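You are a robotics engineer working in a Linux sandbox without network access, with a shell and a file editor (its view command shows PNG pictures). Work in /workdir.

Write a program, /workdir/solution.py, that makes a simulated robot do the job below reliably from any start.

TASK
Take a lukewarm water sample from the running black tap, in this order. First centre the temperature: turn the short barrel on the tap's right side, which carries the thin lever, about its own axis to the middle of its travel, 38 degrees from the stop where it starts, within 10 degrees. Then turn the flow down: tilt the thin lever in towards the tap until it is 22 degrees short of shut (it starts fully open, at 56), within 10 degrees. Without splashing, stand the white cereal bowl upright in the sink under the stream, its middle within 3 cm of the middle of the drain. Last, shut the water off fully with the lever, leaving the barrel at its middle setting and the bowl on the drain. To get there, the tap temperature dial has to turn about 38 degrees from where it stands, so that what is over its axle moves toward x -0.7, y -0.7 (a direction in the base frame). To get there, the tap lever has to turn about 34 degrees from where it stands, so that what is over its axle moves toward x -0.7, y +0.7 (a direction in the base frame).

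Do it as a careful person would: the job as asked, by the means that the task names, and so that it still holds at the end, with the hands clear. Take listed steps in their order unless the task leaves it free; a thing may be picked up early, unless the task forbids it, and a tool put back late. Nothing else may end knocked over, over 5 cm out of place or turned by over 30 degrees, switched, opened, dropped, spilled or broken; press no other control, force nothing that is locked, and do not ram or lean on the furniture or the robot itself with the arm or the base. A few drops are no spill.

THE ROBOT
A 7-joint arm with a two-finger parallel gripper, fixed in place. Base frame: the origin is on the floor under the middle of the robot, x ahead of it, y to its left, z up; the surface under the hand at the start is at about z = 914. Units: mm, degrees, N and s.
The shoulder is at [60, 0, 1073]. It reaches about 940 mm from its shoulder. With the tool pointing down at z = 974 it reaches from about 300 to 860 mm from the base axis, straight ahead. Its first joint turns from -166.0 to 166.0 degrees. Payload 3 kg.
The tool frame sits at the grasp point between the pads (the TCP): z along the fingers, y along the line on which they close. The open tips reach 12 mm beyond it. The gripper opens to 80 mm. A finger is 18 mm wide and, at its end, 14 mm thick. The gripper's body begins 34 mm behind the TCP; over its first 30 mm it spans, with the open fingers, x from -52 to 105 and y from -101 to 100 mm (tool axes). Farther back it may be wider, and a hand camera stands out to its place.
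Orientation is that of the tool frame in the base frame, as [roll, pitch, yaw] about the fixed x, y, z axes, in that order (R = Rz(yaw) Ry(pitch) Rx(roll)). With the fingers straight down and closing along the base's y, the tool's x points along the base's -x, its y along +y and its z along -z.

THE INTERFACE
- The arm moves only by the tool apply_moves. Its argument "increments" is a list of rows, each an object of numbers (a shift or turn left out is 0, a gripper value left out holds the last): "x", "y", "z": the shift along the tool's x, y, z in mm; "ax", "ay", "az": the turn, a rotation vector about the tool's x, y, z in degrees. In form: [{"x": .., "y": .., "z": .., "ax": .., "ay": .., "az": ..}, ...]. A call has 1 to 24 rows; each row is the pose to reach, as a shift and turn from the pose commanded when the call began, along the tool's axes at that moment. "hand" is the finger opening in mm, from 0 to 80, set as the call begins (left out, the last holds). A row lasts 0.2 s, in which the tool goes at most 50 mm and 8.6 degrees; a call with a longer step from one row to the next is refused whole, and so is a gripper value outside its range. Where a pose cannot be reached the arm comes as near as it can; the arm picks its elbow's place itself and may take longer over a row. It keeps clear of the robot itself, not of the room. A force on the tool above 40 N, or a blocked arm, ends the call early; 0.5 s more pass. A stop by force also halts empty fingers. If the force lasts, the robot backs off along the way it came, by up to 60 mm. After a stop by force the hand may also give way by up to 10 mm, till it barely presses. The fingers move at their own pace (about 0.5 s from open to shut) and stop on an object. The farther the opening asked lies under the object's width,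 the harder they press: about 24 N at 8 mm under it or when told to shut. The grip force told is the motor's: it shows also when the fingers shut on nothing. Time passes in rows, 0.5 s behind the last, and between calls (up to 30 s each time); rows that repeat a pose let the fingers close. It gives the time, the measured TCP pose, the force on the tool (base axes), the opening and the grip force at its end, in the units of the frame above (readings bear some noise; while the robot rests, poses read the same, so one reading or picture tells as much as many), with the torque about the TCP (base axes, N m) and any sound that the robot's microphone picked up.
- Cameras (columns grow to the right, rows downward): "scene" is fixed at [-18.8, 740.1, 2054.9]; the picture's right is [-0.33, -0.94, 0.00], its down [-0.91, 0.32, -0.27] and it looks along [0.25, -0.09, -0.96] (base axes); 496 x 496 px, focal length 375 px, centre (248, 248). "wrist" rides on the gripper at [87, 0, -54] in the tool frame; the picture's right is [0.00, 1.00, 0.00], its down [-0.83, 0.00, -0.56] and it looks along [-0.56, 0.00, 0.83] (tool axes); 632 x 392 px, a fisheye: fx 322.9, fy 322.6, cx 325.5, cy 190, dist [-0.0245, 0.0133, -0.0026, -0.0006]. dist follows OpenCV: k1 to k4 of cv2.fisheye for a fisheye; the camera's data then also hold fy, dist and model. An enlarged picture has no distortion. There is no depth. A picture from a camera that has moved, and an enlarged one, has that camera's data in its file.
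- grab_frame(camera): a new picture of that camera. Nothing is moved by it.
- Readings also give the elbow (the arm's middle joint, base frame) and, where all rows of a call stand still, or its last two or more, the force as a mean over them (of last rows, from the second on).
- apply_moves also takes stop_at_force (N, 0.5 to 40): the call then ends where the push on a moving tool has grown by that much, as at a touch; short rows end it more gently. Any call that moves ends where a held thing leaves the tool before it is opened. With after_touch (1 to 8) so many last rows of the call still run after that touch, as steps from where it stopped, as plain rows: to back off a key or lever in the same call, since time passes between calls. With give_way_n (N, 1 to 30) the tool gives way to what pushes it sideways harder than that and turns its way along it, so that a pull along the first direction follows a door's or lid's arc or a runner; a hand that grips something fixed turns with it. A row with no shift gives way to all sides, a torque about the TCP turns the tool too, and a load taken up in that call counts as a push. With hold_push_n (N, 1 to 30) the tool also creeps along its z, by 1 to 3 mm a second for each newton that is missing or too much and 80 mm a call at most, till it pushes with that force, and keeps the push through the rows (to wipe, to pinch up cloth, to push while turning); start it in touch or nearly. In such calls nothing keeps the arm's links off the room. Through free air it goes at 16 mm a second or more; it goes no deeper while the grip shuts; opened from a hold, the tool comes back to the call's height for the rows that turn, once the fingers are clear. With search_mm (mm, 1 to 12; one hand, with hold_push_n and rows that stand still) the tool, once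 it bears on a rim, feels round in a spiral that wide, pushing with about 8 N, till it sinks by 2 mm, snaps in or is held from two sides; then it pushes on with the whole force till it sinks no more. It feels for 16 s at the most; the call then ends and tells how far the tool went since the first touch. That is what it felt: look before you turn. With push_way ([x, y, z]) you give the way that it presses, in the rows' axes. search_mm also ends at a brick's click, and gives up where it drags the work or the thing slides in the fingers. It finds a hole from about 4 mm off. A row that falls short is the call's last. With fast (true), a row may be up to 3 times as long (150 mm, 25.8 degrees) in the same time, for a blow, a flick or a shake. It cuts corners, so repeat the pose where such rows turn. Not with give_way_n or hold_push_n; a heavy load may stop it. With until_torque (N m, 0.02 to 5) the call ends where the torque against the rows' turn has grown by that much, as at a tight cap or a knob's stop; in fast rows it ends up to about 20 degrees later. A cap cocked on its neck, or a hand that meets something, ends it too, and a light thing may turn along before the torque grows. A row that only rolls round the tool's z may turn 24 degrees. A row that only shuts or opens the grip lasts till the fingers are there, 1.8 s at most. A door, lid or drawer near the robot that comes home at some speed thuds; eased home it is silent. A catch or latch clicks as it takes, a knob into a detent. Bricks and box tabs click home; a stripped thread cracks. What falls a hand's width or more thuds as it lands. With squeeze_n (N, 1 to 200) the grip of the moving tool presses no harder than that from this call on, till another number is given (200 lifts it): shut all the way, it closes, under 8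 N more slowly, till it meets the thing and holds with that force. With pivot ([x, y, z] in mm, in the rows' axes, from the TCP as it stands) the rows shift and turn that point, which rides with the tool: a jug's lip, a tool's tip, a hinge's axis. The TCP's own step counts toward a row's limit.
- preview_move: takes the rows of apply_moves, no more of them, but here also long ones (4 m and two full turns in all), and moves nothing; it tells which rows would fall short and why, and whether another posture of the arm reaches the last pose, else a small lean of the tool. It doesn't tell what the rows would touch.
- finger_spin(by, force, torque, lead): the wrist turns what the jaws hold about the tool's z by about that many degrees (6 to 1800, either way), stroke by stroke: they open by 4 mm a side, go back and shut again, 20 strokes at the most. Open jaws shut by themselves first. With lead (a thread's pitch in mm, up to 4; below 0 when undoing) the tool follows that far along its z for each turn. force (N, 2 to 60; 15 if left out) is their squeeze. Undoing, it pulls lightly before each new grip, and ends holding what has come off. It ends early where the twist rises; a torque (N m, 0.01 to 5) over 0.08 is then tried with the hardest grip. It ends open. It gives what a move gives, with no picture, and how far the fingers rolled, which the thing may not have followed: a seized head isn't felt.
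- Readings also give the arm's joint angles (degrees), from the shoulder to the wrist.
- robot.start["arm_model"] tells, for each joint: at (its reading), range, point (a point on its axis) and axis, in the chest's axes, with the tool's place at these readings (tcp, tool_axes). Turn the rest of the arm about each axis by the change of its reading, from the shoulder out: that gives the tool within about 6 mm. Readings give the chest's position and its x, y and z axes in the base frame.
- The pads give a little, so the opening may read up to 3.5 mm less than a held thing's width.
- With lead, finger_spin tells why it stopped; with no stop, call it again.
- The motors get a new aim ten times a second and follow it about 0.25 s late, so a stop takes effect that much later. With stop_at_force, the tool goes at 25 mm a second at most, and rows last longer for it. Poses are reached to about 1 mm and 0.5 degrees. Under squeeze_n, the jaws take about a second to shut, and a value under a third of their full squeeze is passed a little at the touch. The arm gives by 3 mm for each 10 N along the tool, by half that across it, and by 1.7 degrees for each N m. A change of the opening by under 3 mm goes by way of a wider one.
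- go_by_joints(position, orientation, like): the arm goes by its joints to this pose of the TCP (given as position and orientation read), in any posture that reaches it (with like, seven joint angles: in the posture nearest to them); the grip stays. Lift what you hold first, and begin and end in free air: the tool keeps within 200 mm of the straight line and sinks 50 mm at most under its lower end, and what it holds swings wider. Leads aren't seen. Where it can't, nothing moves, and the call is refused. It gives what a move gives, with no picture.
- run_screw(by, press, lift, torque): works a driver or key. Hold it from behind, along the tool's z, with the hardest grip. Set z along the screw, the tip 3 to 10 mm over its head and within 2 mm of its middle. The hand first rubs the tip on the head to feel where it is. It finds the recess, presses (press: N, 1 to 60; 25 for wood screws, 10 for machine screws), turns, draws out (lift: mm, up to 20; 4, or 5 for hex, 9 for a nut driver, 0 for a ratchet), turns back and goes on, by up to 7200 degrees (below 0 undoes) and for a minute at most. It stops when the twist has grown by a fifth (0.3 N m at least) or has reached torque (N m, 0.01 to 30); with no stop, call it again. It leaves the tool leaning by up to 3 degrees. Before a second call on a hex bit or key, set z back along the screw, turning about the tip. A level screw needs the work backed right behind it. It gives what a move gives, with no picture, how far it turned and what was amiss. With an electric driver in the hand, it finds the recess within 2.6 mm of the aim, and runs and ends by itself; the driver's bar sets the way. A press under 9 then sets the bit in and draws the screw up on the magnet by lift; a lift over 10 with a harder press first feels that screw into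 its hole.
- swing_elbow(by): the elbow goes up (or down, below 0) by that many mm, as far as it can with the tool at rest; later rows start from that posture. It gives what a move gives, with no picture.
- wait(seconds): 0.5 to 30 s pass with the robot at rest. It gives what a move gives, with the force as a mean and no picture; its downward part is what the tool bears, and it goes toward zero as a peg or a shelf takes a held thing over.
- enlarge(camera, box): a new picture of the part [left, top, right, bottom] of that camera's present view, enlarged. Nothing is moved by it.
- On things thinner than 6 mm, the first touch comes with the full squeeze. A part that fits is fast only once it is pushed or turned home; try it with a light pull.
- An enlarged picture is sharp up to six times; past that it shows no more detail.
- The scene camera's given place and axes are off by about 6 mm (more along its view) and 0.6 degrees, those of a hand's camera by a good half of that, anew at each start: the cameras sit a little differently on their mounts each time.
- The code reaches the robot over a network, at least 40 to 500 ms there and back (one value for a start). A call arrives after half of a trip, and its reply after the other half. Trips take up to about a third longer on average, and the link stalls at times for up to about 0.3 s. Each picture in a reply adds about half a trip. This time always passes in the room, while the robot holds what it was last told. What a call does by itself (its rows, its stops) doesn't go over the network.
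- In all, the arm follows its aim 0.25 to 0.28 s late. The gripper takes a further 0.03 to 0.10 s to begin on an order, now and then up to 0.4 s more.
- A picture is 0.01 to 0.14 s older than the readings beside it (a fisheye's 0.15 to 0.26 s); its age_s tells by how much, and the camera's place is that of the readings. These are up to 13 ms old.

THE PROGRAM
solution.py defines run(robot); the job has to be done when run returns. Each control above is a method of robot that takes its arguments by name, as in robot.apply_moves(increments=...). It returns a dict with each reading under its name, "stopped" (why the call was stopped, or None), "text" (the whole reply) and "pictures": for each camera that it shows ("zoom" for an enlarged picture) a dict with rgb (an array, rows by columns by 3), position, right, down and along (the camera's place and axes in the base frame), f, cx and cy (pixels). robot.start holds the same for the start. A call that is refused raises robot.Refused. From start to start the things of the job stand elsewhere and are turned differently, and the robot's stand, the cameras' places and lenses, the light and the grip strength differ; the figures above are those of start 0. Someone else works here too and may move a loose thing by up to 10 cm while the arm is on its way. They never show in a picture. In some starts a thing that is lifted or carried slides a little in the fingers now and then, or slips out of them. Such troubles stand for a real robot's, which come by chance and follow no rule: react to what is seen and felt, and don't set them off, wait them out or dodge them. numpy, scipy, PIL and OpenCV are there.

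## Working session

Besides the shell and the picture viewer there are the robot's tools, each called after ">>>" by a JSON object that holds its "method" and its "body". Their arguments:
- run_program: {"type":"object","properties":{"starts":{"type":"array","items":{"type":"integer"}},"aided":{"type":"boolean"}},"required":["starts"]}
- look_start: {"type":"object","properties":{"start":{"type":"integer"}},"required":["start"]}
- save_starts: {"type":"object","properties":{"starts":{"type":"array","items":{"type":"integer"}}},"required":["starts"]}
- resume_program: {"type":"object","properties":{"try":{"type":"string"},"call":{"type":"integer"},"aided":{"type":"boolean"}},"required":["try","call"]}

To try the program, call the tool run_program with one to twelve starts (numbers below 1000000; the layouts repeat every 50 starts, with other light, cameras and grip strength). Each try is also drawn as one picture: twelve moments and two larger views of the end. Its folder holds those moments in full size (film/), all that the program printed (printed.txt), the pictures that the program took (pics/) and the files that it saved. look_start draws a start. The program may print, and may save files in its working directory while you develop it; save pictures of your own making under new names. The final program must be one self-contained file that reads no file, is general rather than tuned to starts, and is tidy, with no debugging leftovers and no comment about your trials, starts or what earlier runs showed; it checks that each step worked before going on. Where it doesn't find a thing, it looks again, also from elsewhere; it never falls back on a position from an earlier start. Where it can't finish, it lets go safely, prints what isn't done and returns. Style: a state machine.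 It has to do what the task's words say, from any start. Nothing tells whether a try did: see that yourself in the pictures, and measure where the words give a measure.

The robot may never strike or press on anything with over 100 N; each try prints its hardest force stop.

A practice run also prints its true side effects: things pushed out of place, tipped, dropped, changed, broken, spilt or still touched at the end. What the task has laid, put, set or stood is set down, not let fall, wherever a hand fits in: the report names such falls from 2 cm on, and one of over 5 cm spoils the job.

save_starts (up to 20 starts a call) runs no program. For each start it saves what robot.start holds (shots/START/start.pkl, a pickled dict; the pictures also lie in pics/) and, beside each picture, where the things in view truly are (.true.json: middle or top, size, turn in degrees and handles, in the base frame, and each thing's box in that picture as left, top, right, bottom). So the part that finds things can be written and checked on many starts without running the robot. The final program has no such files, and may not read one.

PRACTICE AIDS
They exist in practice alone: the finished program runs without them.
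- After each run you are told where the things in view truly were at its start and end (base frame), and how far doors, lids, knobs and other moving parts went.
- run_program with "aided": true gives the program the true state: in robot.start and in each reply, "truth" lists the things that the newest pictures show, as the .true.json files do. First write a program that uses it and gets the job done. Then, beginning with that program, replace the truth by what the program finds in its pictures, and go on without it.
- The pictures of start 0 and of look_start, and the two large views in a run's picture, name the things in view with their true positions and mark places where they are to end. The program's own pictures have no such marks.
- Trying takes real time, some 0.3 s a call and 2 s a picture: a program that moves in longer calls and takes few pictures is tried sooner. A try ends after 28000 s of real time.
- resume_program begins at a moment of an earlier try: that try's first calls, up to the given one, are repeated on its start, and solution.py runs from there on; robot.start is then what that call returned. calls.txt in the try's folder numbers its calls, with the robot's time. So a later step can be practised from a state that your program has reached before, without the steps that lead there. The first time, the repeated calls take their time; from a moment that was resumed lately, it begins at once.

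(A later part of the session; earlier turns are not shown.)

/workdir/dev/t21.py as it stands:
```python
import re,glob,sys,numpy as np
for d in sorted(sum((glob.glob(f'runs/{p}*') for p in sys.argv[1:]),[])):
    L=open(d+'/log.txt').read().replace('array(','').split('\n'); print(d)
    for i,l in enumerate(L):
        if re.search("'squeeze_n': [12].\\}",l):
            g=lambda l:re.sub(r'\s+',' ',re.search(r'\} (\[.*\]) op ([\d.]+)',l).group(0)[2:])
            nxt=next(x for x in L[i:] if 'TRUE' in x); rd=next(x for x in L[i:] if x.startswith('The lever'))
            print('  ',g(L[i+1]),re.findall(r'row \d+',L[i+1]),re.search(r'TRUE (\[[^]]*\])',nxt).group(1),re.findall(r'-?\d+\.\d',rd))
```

```bash
cd /workdir; python3 dev/t21.py 022;  grep -h -A1 "force': 14" runs/022*/log.txt | grep "{}" | sed 's/  */ /g' | cut -c1-90
```

```text
runs/022_start104
   [ -23.5 -109.5 1002.7] F [-1.1 -4.5 0.6] T [-30.5 6.1 14. ] op 11.0 [] [56.0, 37.6] ['56.9', '35.3']
   [ -34.6 -87.4 1017.5] F [-3. -6.3 -2. ] T [-25.7 21. 1. ] op 11.3 [] [24.5, 36.9] ['25.0', '36.0']
   [ -37. -69. 1020.7] F [-3.8 -2.6 0.2] T [-11.5 16.9 -7. ] op 10.9 ['row 12'] [-0.0, 36.3] ['0.3', '35.8']
runs/022_start108
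   [ -25. -107.9 1004.6] F [-2.8 -1.8 2.1] T [-23.1 9.8 13. ] op 11.0 [] [56.0, 38.0] ['56.5', '37.0']
   [ -34.1 -85.8 1016.8] F [-1.9 -5.9 -1.8] T [-17.1 10.9 -2. ] op 10.7 [] [22.3, 37.5] ['22.6', '36.9']
   [ -34.5 -69.4 1018.2] F [ 0.3 -1.6 -0.5] T [11. 1.1 0. ] op 10.8 ['row 11'] [0.0, 37.0] ['0.3', '36.6']
runs/022_start125
   [ -24.4 -107.4 1004.8] F [-3.3 -1.2 0.9] T [-31.2 9.7 17. ] op 11.2 [] [56.0, 37.0] ['56.0', '37.4']
   [ -34.6 -85. 1018.5] F [-4.9 -8.7 1.7] T [-30.6 27.4 -1. ] op 11.3 [] [25.1, 36.9] ['25.1', '37.1']
   [ -37.2 -65.2 1021.5] F [-6.1 -1.7 0. ] T [-8.6 21.2 1. ] op 11.1 ['row 12'] [-0.0, 36.7] ['-0.1', '36.7']
runs/022_start66
   [ -22.8 -108.1 1004. ] F [ 1.4 -0.3 2.9] T [-12. -2.1 5. ] op 11.1 [] [56.0, 39.0] ['55.6', '39.1']
   [ -33.6 -86.6 1017.9] F [ 0.9 -6.6 2.5] T [-11. -8.1 -11. ] op 11.1 [] [23.4, 38.7] ['23.3', '38.4']
   [ -34.4 -66.6 1020.7] F [ 0.7 -2.7 0.4] T [-4. -3. -7.] op 10.9 ['row 11'] [-0.0, 37.2] ['-0.2', '37.1']
 mv t81.3 5 {} [ -36.5 -68.9 1021. ] F [ -7.2 -14. -0.9] T [-3.8 29. 3. ] op 11.0 q [-13, 
 mv t90.2 5 {} [ -34.2 -69.4 1018.3] F [ -4.4 -11.9 0.2] T [ 2.9 12. 5. ] op 10.8 q [34, 4
 mv t81.6 5 {} [ -37.1 -65.2 1021.5] F [-7.7 -8.1 2.1] T [-4.4 33.9 0. ] op 11.1 q [37, 51
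 mv t76.1 5 {} [ -34.2 -66.5 1020.8] F [ -0.9 -12. -0.9] T [ 0.9 14. 3. ] op 10.9 q [18, 4
```

```bash
cd /workdir; ls; ls dev; cat dev/build.sh; wc -l dev/*.py; cat dev/act.py
```

```text
dev
pics
runs
shots
solution.py
start0
a.jpg
a.png
act.py
act_v1.py
b.jpg
brief.py
build.sh
cal.json
cal.py
dbg.py
e1.py
e10.py
e2.py
e3.py
e4.py
e5.py
e6.py
e7.py
e8.py
e9.py
fit0.py
fit1.py
fit2.py
lib.py
lib2.py
m_scene0.jpg
m_scene1.jpg
m_wrist0.jpg
m_wrist1.jpg
model.py
mont.py
opt1.py
opt2.py
opt3.py
opt4.py
opt5.py
opt6.py
opt7.py
ortho.py
see.py
see_old.py
see_v1.py
show.sh
sim.py
summ.py
t1.py
t10.py
t11.py
t12.py
t13.py
t14.py
t15.py
t16.py
t17.py
t18.py
t19.py
t2.py
t20.py
t21.py
t22.py
t3.py
t4.py
t5.py
t6.py
t7.py
t8.py
t9.py
#!/bin/bash
cd /workdir
if [ "$1" = final ]; then cat dev/see.py dev/act.py > solution.py; else cat dev/see.py dev/act.py dev/dbg.py > solution.py; fi
python3 -c "import ast;ast.parse(open('solution.py').read())" && wc -l solution.py
   467 dev/act.py
   426 dev/act_v1.py
    19 dev/brief.py
    96 dev/cal.py
    64 dev/dbg.py
    15 dev/e1.py
    38 dev/e10.py
    18 dev/e2.py
     9 dev/e3.py
    24 dev/e4.py
    29 dev/e5.py
    12 dev/e6.py
    15 dev/e7.py
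    12 dev/e8.py
    46 dev/e9.py
    32 dev/fit0.py
    41 dev/fit1.py
    37 dev/fit2.py
    46 dev/lib.py
    20 dev/lib2.py
    68 dev/model.py
    12 dev/mont.py
    45 dev/opt1.py
    13 dev/opt2.py
    11 dev/opt3.py
    15 dev/opt4.py
    14 dev/opt5.py
    10 dev/opt6.py
    12 dev/opt7.py
    19 dev/ortho.py
   471 dev/see.py
   354 dev/see_old.py
   470 dev/see_v1.py
    81 dev/sim.py
    16 dev/summ.py
    10 dev/t1.py
    20 dev/t10.py
     8 dev/t11.py
    18 dev/t12.py
    11 dev/t13.py
    12 dev/t14.py
    14 dev/t15.py
    25 dev/t16.py
    21 dev/t17.py
     9 dev/t18.py
    12 dev/t19.py
    22 dev/t2.py
    12 dev/t20.py
     8 dev/t21.py
    18 dev/t22.py
     8 dev/t3.py
    10 dev/t4.py
    13 dev/t5.py
     6 dev/t6.py
    12 dev/t7.py
    12 dev/t8.py
     7 dev/t9.py
  3365 total


class Trouble(Exception):
    """A step went otherwise than planned; the text says how."""


class Arm:
    """Moves the tool along straight lines.  `aim` is the pose last commanded and `pose` the one measured."""

    def __init__(self, robot):
        self.robot = robot
        self.read(robot.start)
        self.aim = self.pose

    def read(self, reply):
        self.pose = Frame(reply["position"], Rotation.from_euler("xyz", reply["orientation"], degrees=True).as_matrix())
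        self.opening, self.joints = reply["opening"], np.array(reply["joint angles"])

    def go(self, *poses, step=40, rest=0, **options):
        """Go through the poses and rest for some rows.  Returns whether a touch that was asked for ended it."""
        rows = [self.aim]
        for pose in poses:
            start = rows[-1]
            shift, rotation = start.gap(pose)
            count = int(max(np.linalg.norm(shift) / step, np.linalg.norm(rotation) / 7)) + 1
            rows += [start.moved(shift * k / count, rotation * k / count) for k in range(1, count + 1)]
        rows = rows[1:] + rows[-1:] * rest
        for first in range(0, len(rows), 24):
            part = rows[first:first + 24]
            increments = [dict(zip(("x", "y", "z", "ax", "ay", "az"), np.concatenate(self.aim.gap(row)).tolist()))
                          for row in part]
            if self.check(self.robot.apply_moves(increments=increments, **options), part[-1]):
                return True
        return False

    def check(self, reply, aim):
        """Take in the reply to a move.  Returns whether a touch that was asked for ended it."""
        self.read(reply)
        miss, twist = map(np.linalg.norm, self.pose.gap(aim))
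        self.aim = self.pose if reply["stopped"] or miss > 2.5 or twist > 1.5 else aim
        touched = "as much as was asked" in (reply["stopped"] or "")
        if not touched and (reply["stopped"] or miss > 15 or twist > 8):
            raise Trouble(reply["stopped"] or "the arm fell short of its aim")
        return touched

    def tool_at(self, joints):
        """The tool's pose in the chest's axes at these joint angles."""
        model, frame = self.robot.start["arm_model"], spot(0, 0, 0)
        for point, axis, angle in zip(model["point"], model["axis"], joints - model["at"]):
            rotation = turn(unit(axis) * angle)
            frame = frame @ Frame(point - rotation @ point, rotation)
        return frame @ Frame(model["tcp"], np.transpose(model["tool_axes"]))

    def swing(self, joint, low, high):
        """Swing the elbow round the resting tool, in small stages, until a joint's angle is about in this range."""
        def misses(joints):
            return np.r_[10 * np.concatenate(tool.gap(self.tool_at(joints))), joints[joint] - goal]

        for _ in range(8):
            tool, aim, goal = self.tool_at(self.joints), self.aim, np.clip(self.joints[joint], low, high)
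            if abs(self.joints[joint] - goal) < 8:
                break
            like = least_squares(misses, self.joints, bounds=(self.joints - 24, self.joints + 24), max_nfev=60).x
            orientation = Rotation.from_matrix(aim.axes).as_euler("xyz", degrees=True)
            self.check(self.robot.go_by_joints(position=aim.origin.tolist(), orientation=orientation.tolist(),
                                               like=like.tolist()), aim)

    def grip(self, opening, **options):
        self.go(rest=4 if opening == 0 else 3, hand=opening, **options)

    def back_off(self, distance, **options):
        self.go(self.aim.moved(-distance * UP), **options)


def pointing(place, azimuth, dip):
    """A tool pose with the hand camera on its lower side."""
    return Frame(place, axes_from(heading(azimuth, dip), -UP))


def limited(vector, most):
    return vector * min(1.0, most / max(np.linalg.norm(vector), 1e-9))


def levelling(axis):
    """The rotation vector that turns an axis upright."""
    return unit(np.cross(axis, UP)) * np.degrees(np.arccos(np.clip(axis[2], -1, 1)))


def lever_grip(tilt, dial):
    """The tool's pose for holding the lever near its end, so that it can tilt between the pads."""
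    way = heading(30, 48)
    across = unit(np.cross(way, lever_frame(OPEN_TILT, dial).axes[:, 2]))
    x = np.cross(across, way)
    return Frame(lever_frame(tilt, dial).out(49 * UP), axes_from(way, -x * np.sign(x[1])))


def rim_grip(bowl, side):
    """The tool's pose for holding the bowl's rim at the azimuth `side`; it follows a tilted bowl only partly."""
    tilt = -levelling(bowl.axes[:, 2])
    exact = turn(tilt) @ turn(UP * side)
    return Frame(bowl.origin + exact @ RIM_GRIP.origin, turn(limited(tilt, MOST_LEAN)) @ turn(UP * side) @ RIM_GRIP.axes)


def tilted(frame, angles):
    """The frame itself, then copies of it tilted by these angles in several directions."""
    return [frame] + [frame.moved([0, 0, 0], way * angle) for angle in angles for way in heading(np.arange(0, 360, 60))]


OPEN_TILT, LOW_TILT, MIDDLE_DIAL = 56.0, 22.0, 38.0
TILT_LAG, DIAL_LAG = 4.0, 1.5
ELBOW_AT_TAP, ELBOW_AT_DRAIN, ELBOW_TO_FOLD = (4, -70, -28), (4, -75, -47), (2, 10, 20)
MOST_LEAN = 8.0
RIM_GRIP = Frame([68.5, 0, 51], axes_from(heading(180, 72), [0, 1, 0]) @ turn([0, 8, 0]))
FIRST_AXIS = np.array([60.0, 0.0, 0.0])

# Tool poses in the sink frame, and the areas (u range, v range, height) where the bowl can stand.
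OVERVIEW = pointing((-420, -300, 1230), 35, 68)
HUB = pointing((-300, -250, 1150), 25, 62)
LEVER_VIEWS = pointing((-200, -140, 1050), 22, 56), pointing((-260, -210, 1070), 28, 60)
SEARCH_VIEWS = (pointing((-300, -480, 1230), -20, 85), pointing((-300, -720, 1230), -10, 88),
                pointing((-300, -150, 1150), 30, 88))
COUNTER, BASIN = ((-520, 0), (-900, -400), COUNTER_Z), ((-420, -100), (-330, 330), BASIN_Z)


class Job:
    """The state machine.  Each state is a method that does one step, checks it and returns the next state."""

    TRIES = 6

    def __init__(self, robot):
        self.robot, self.arm = robot, Arm(robot)
        self.sink, self.mount = None, np.zeros(6)
        self.lever, self.drain, self.bowl, self.held = np.array([OPEN_TILT, 0.0]), None, None, None
        self.visits = Counter()
        self.undone = ["centre the temperature", "turn the flow down", "stand the bowl on the drain",
                       "shut the water off"]

    def run(self):
        state = self.find_sink
        while state:
            self.visits[state] += 1
            if self.visits[state] > self.TRIES:
                return self.give_up()
            print("Step:", state.__name__)
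            try:
                state = state()
            except (Trouble, self.robot.Refused) as trouble:
                print("Trouble:", trouble)
                state = self.recover(state)
        print("Done.")

    # States

    def find_sink(self):
        """Find the sink roughly; each further try looks from another place close to the robot."""
        tries = self.visits[self.find_sink]
        if tries > 1:
            x, y, _ = self.robot.start["position"] - FIRST_AXIS
            azimuth = np.degrees(np.arctan2(y, x)) + (0, 35, -35)[(tries - 2) % 3]
            self.arm.go(pointing(FIRST_AXIS + 350 * heading(azimuth) + 1300 * UP, azimuth, 70), rest=2, hand=80)
        for camera in ("scene", "wrist"):
            score, sink = find_sink(self.look(camera))
            if score > 0.9:
                self.sink = sink
                return self.measure_tap
        raise Trouble("the sink isn't in sight")

    def measure_tap(self):
        """Pin down the sink frame and the hand camera's mounting from three views of the tap."""
        self.go(OVERVIEW, rest=2, hand=80)
        self.mount = fit_mount(self.look())
        views = [self.look()]
        sink, score = snap_to_tap(views[0], self.sink, self.lever)
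        if score < 0.6:
            raise Trouble("the tap isn't where the first look put it")
        self.refit_tap(views, sink)
        self.face_tap()
        views.append(self.look())
        self.refit_tap(views, self.sink)
        self.go(lever_grip(*self.lever).moved(-150 * UP), rest=2)
        self.refit_tap(views + [self.look()], self.sink)
        return self.centre_dial

    def centre_dial(self):
        tilt, dial = self.read_lever()
        if abs(dial - MIDDLE_DIAL) > 6:
            self.work_lever(tilt)
            return self.centre_dial
        self.finished("centre the temperature")
        return self.lower_flow

    def lower_flow(self):
        tilt, dial = self.read_lever()
        if abs(tilt - LOW_TILT) > 6 or abs(dial - MIDDLE_DIAL) > 7:
            self.work_lever(LOW_TILT + TILT_LAG * np.sign(LOW_TILT - tilt))
            return self.lower_flow
        self.finished("turn the flow down")
        return self.find_drain

    def find_drain(self):
        """Measure the drain with the hand turned as it will be when it sets the bowl down."""
        tries = self.visits[self.find_drain] - 1
        self.enter_basin(self.carrying(spot(-235, -10 - 15 * tries, 780 + 10 * tries)), hand=80)
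        self.drain, contrast = find_drain(self.look(), self.sink)
        if contrast < 0.012:
            raise Trouble("the drain isn't in sight")
        return self.find_bowl

    def find_bowl(self):
        """Look for the bowl with the scene camera, then with the hand camera from above counter and basin."""
        poses = SEARCH_VIEWS if self.visits[self.find_bowl] % 3 == 0 else (None, *SEARCH_VIEWS)
        for pose in poses:
            if pose:
                self.withdraw()
                self.go(pose, rest=2, hand=80)
            view = self.look("wrist" if pose else "scene")
            self.bowl = self.search(view, *COUNTER) or self.search(view, *BASIN)
            if self.bowl:
                return self.reach_bowl
        raise Trouble("the bowl isn't in sight")

    def reach_bowl(self):
        """Hover over the bowl and see where it is now."""
        u, v, z = self.bowl.origin
        if in_basin(self.bowl):
            self.enter_basin(self.carrying(spot(min(u, -235), v, 830)), hand=40)
        else:
            if self.tool().origin[1] > -400:
                self.withdraw()
            hover = rim_grip(spot(u, v, z + 175), self.side_at(self.bowl))
            self.go(self.tool_raised_to(hover.origin[2]), hover, rest=2, hand=40)
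        foot = BASIN_Z if in_basin(self.bowl) else COUNTER_Z
        self.bowl = self.search(self.look(), (u - 130, u + 130), (v - 130, v + 130), foot)
        return self.pick_bowl if self.bowl else self.find_bowl

    def pick_bowl(self):
        """Come down on the rim, making sure on the way that the bowl is still there, and lift it."""
        side = self.side_at(self.bowl)
        spread = [10, 10, 5, 8, 8] if in_basin(self.bowl) else [10, 10, 1, 1, 1]
        self.go(rim_grip(self.bowl, side).moved(-55 * UP), rest=2, hand=40)
        bowl = fit_bowl(self.look(), self.sink, [self.bowl], spread)
        if bowl is None:
            return self.reach_bowl
        grip = rim_grip(bowl, side)
        self.go(grip.moved(-40 * UP), step=15)
        if self.go(grip, step=8, stop_at_force=8):
            raise Trouble("a finger met the bowl")
        self.arm.grip(0, squeeze_n=200)
        if not self.holds_something():
            raise Trouble("the fingers shut on nothing")
        self.bowl, self.held = bowl, RIM_GRIP.inverse()
        self.go(self.tool_raised_to(self.tool().origin[2] + 30), step=10, rest=2)
        self.check_hold()
        return self.carry_bowl

    def carry_bowl(self):
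        """Carry the bowl low, clear of what stands along the wall, and down into the basin beside the stream."""
        bowl = self.tool() @ self.held
        if not in_basin(bowl):
            u, v, _ = bowl.origin
            self.go(self.carrying(spot(min(u, -330), v, 950)), self.carrying(spot(-290, -270, 950)), step=25, rest=2)
            self.check_hold()
            self.go(self.carrying(spot(-255, -130, 860)), self.carrying(spot(-258, -20, 790)), step=25, rest=2)
            self.check_hold()
        return self.set_bowl

    def set_bowl(self):
        """Lower the bowl's foot into the drain; where it lands on the lip, feel for the hole close by."""
        self.arm.swing(*ELBOW_AT_DRAIN)
        self.go(self.carrying(spot(*self.drain, BASIN_Z + 50)), self.setting([0, 0], 20), step=25, rest=2)
        self.check_hold()
        for shift in ([0, 0], *5 * heading(np.array([0, 180, 90, 270]))[:, :2], [0, 0]):
            above = self.setting(shift, 10)
            self.go(self.tool_raised_to(above.origin[2]), above, step=10)
            touched = self.go(self.setting(shift, -22), step=4, stop_at_force=4)
            if not touched or (self.tool() @ self.held).origin[2] < BASIN_Z - 2.5:
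                break
        self.bowl = self.tool() @ self.held
        self.let_go()
        return self.check_bowl

    def check_bowl(self):
        self.enter_basin(self.carrying(spot(-230, self.drain[1], 820)))
        self.bowl = fit_bowl(self.look(), self.sink, tilted(spot(*self.drain, BASIN_Z - 8), [18]), [12, 12, 5, 12, 12])
        if self.bowl is None:
            return self.find_bowl
        offset = np.linalg.norm(self.bowl.out(UP * RIM_HEIGHT / 2)[:2] - self.drain)
        print(f"The bowl is {offset:.0f} mm off the drain and leans {self.bowl.tilt():.0f} degrees.")
        if offset > 15 or self.bowl.tilt() > 7:
            return self.pick_bowl
        self.finished("stand the bowl on the drain")
        return self.shut_off

    def shut_off(self):
        """Push the lever against its stop, and see that it stays there with the barrel still centred."""
        if in_basin(self.tool()):
            self.go(self.basin_mouth())
        self.work_lever(-14, stop_at_force=14)
        tilt, dial = self.read_lever()
        if tilt > 0.7 + 0.5 * self.visits[self.shut_off] or abs(dial - MIDDLE_DIAL) > 7:
            return self.shut_off
        self.finished("shut the water off")
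        self.go(LEVER_VIEWS[1])
        return None

    # Trouble

    def recover(self, state):
        """Get clear after trouble in a state, and choose where to go on."""
        if state in (self.find_sink, self.measure_tap):
            return self.find_sink
        try:
            if self.held and self.holds_something():
                self.go(self.tool_raised_to(self.tool().origin[2] + 15), step=10)
                return self.carry_bowl
            self.let_go()
        except (Trouble, self.robot.Refused) as trouble:
            print("Trouble:", trouble)
        if state in (self.reach_bowl, self.pick_bowl, self.carry_bowl, self.set_bowl):
            return self.find_bowl
        return state

    def give_up(self):
        try:
            if self.held and self.holds_something():
                self.go(self.tool_raised_to(BASIN_Z), step=5, stop_at_force=4)
            if self.sink:
                self.let_go()
                self.withdraw()
        except (Trouble, self.robot.Refused) as trouble:
            print("Trouble:", trouble)
        print("Not done:", "; ".join(self.undone))

    def finished(self, step):
        self.undone = [other for other in self.undone if other != step]

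    # Looking

    def look(self, camera="wrist"):
        picture = self.robot.grab_frame(camera=camera)["pictures"][camera]
        return View(picture, self.arm.pose, self.arm.opening, self.mount) if camera == "wrist" else View(picture)

    def refit_tap(self, views, sink):
        sink, mount, share = fit_tap(views, sink, self.lever, self.mount)
        if share < 0.55:
            raise Trouble("the views of the tap disagree")
        self.sink, self.mount = sink, mount

    def read_lever(self):
        for pose in LEVER_VIEWS:
            self.go(pose, rest=2, hand=80)
            lever, share = fit_lever(self.look(), self.sink)
            if share > 0.7:
                print(f"The lever is at {lever[0]:.1f} and the barrel at {lever[1]:.1f} degrees.")
                self.lever = lever
                return lever
        raise Trouble("the lever can't be made out")

    def search(self, view, us, vs, foot):
        rims = find_rims(view, self.sink, us, vs, foot, 3)
        if foot == COUNTER_Z:
            return fit_bowl(view, self.sink, rims, [8, 8, 1, 1, 1])
        return fit_bowl(view, self.sink, rims + [guess for rim in rims[:1] for guess in tilted(rim, [18])[1:]],
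                        [12, 12, 5, 12, 12])

    def holds_something(self):
        return 5 < self.arm.opening < 22

    def check_hold(self):
        """Make sure that the bowl is still in the hand, and see how it sits there now."""
        if not self.holds_something():
            raise Trouble("the bowl has left the fingers")
        tool = self.tool()
        guesses = [frame @ self.held for frame in tilted(tool, [10, 22])]
        bowl = fit_bowl(self.look(), self.sink, guesses, [10, 10, 10, 10, 10])
        if bowl:
            self.held = tool.inverse() @ bowl

    # Moving

    def go(self, *poses, **options):
        return self.arm.go(*(self.sink @ pose for pose in poses), **options)

    def tool(self):
        return self.sink.inverse() @ self.arm.pose

    def tool_raised_to(self, height):
        aim = self.sink.inverse() @ self.arm.aim
        return Frame([*aim.origin[:2], height], aim.axes)

    def basin_mouth(self):
        return self.carrying(spot(-255, -120, 920))

    def enter_basin(self, pose, **options):
        ways = [pose]
        if not in_basin(self.tool()):
            if self.tool().origin[1] < -300:
                self.withdraw()
            ways.insert(0, self.basin_mouth())
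        self.go(*ways, rest=2, **options)

    def withdraw(self):
        """Bring the empty hand up out of the basin or off the counter, to where all ways meet."""
        tool = self.tool()
        if in_basin(tool):
            self.arm.swing(*ELBOW_TO_FOLD)
            self.go(self.basin_mouth(), HUB)
        else:
            self.go(self.tool_raised_to(max(tool.origin[2], 1140 if tool.origin[1] < -400 else 0)), HUB)

    def let_go(self):
        self.held = None
        self.arm.grip(max(36, min(self.arm.opening, 80)))
        self.arm.back_off(50)

    def face_tap(self):
        """Come before the tap, with the forearm rolled so that it will pass clear of the spout."""
        self.go(LEVER_VIEWS[0], rest=2, hand=80)
        self.arm.swing(*ELBOW_AT_TAP)

    def work_lever(self, tilt, **options):
        """Grip the lever, lead it along its arc to this tilt and the barrel's middle, and let go."""
        self.face_tap()
        start = self.lever * (self.lever > [0, 12])  # Close to its stop, the barrel's turn can't be told from zero.
        grip = lever_grip(*start)
        self.go(grip.moved(-120 * UP), grip.moved(-45 * UP), hand=30)
        if self.go(grip, step=10, stop_at_force=8):
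            raise Trouble("a finger met the tap")
        self.arm.grip(0, squeeze_n=24)
        if not self.holds_something():
            raise Trouble("the fingers missed the lever")
        arc = np.linspace(start, (tilt, MIDDLE_DIAL + DIAL_LAG), 13)[1:]
        if self.go(*(lever_grip(*angles) for angles in arc), **options):
            self.go(spot(0, 4.5, 0) @ self.tool(), step=2, rest=2)  # The hand gives way after a touch: press it home.
        self.arm.grip(30)
        self.arm.back_off(120)

    def side_at(self, bowl):
        """Where on the rim to hold a bowl at this place: at the front, as far as the arm has room to fold."""
        axis = self.sink.into(FIRST_AXIS)
        if bowl.origin[1] > -380:
            u, v, _ = bowl.origin - axis
            return np.clip(132 + np.degrees(np.arctan2(v, u)), 156, 180)
        for side in range(180, 0, -5):
            wrist = rim_grip(spot(*bowl.origin), side).out(-210 * UP)
            if np.linalg.norm((wrist - axis)[:2]) > 350:
                break
        return side

    def carrying(self, place):
        """The tool's pose for an upright bowl at this place."""
        return rim_grip(place, self.side_at(place))

    def setting(self, shift, height):
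        """The tool's pose that puts the foot of the bowl, as it sits in the hand, over the drain."""
        place = spot(*self.drain + shift, BASIN_Z + height)
        axes = self.carrying(place).axes
        axes = turn(limited(levelling(axes @ self.held.axes[:, 2]), MOST_LEAN)) @ axes
        return Frame(place.origin - axes @ self.held.origin, axes)


def in_basin(frame):
    return frame.origin[2] < COUNTER_Z - 10


def run(robot):
    Job(robot).run()
```

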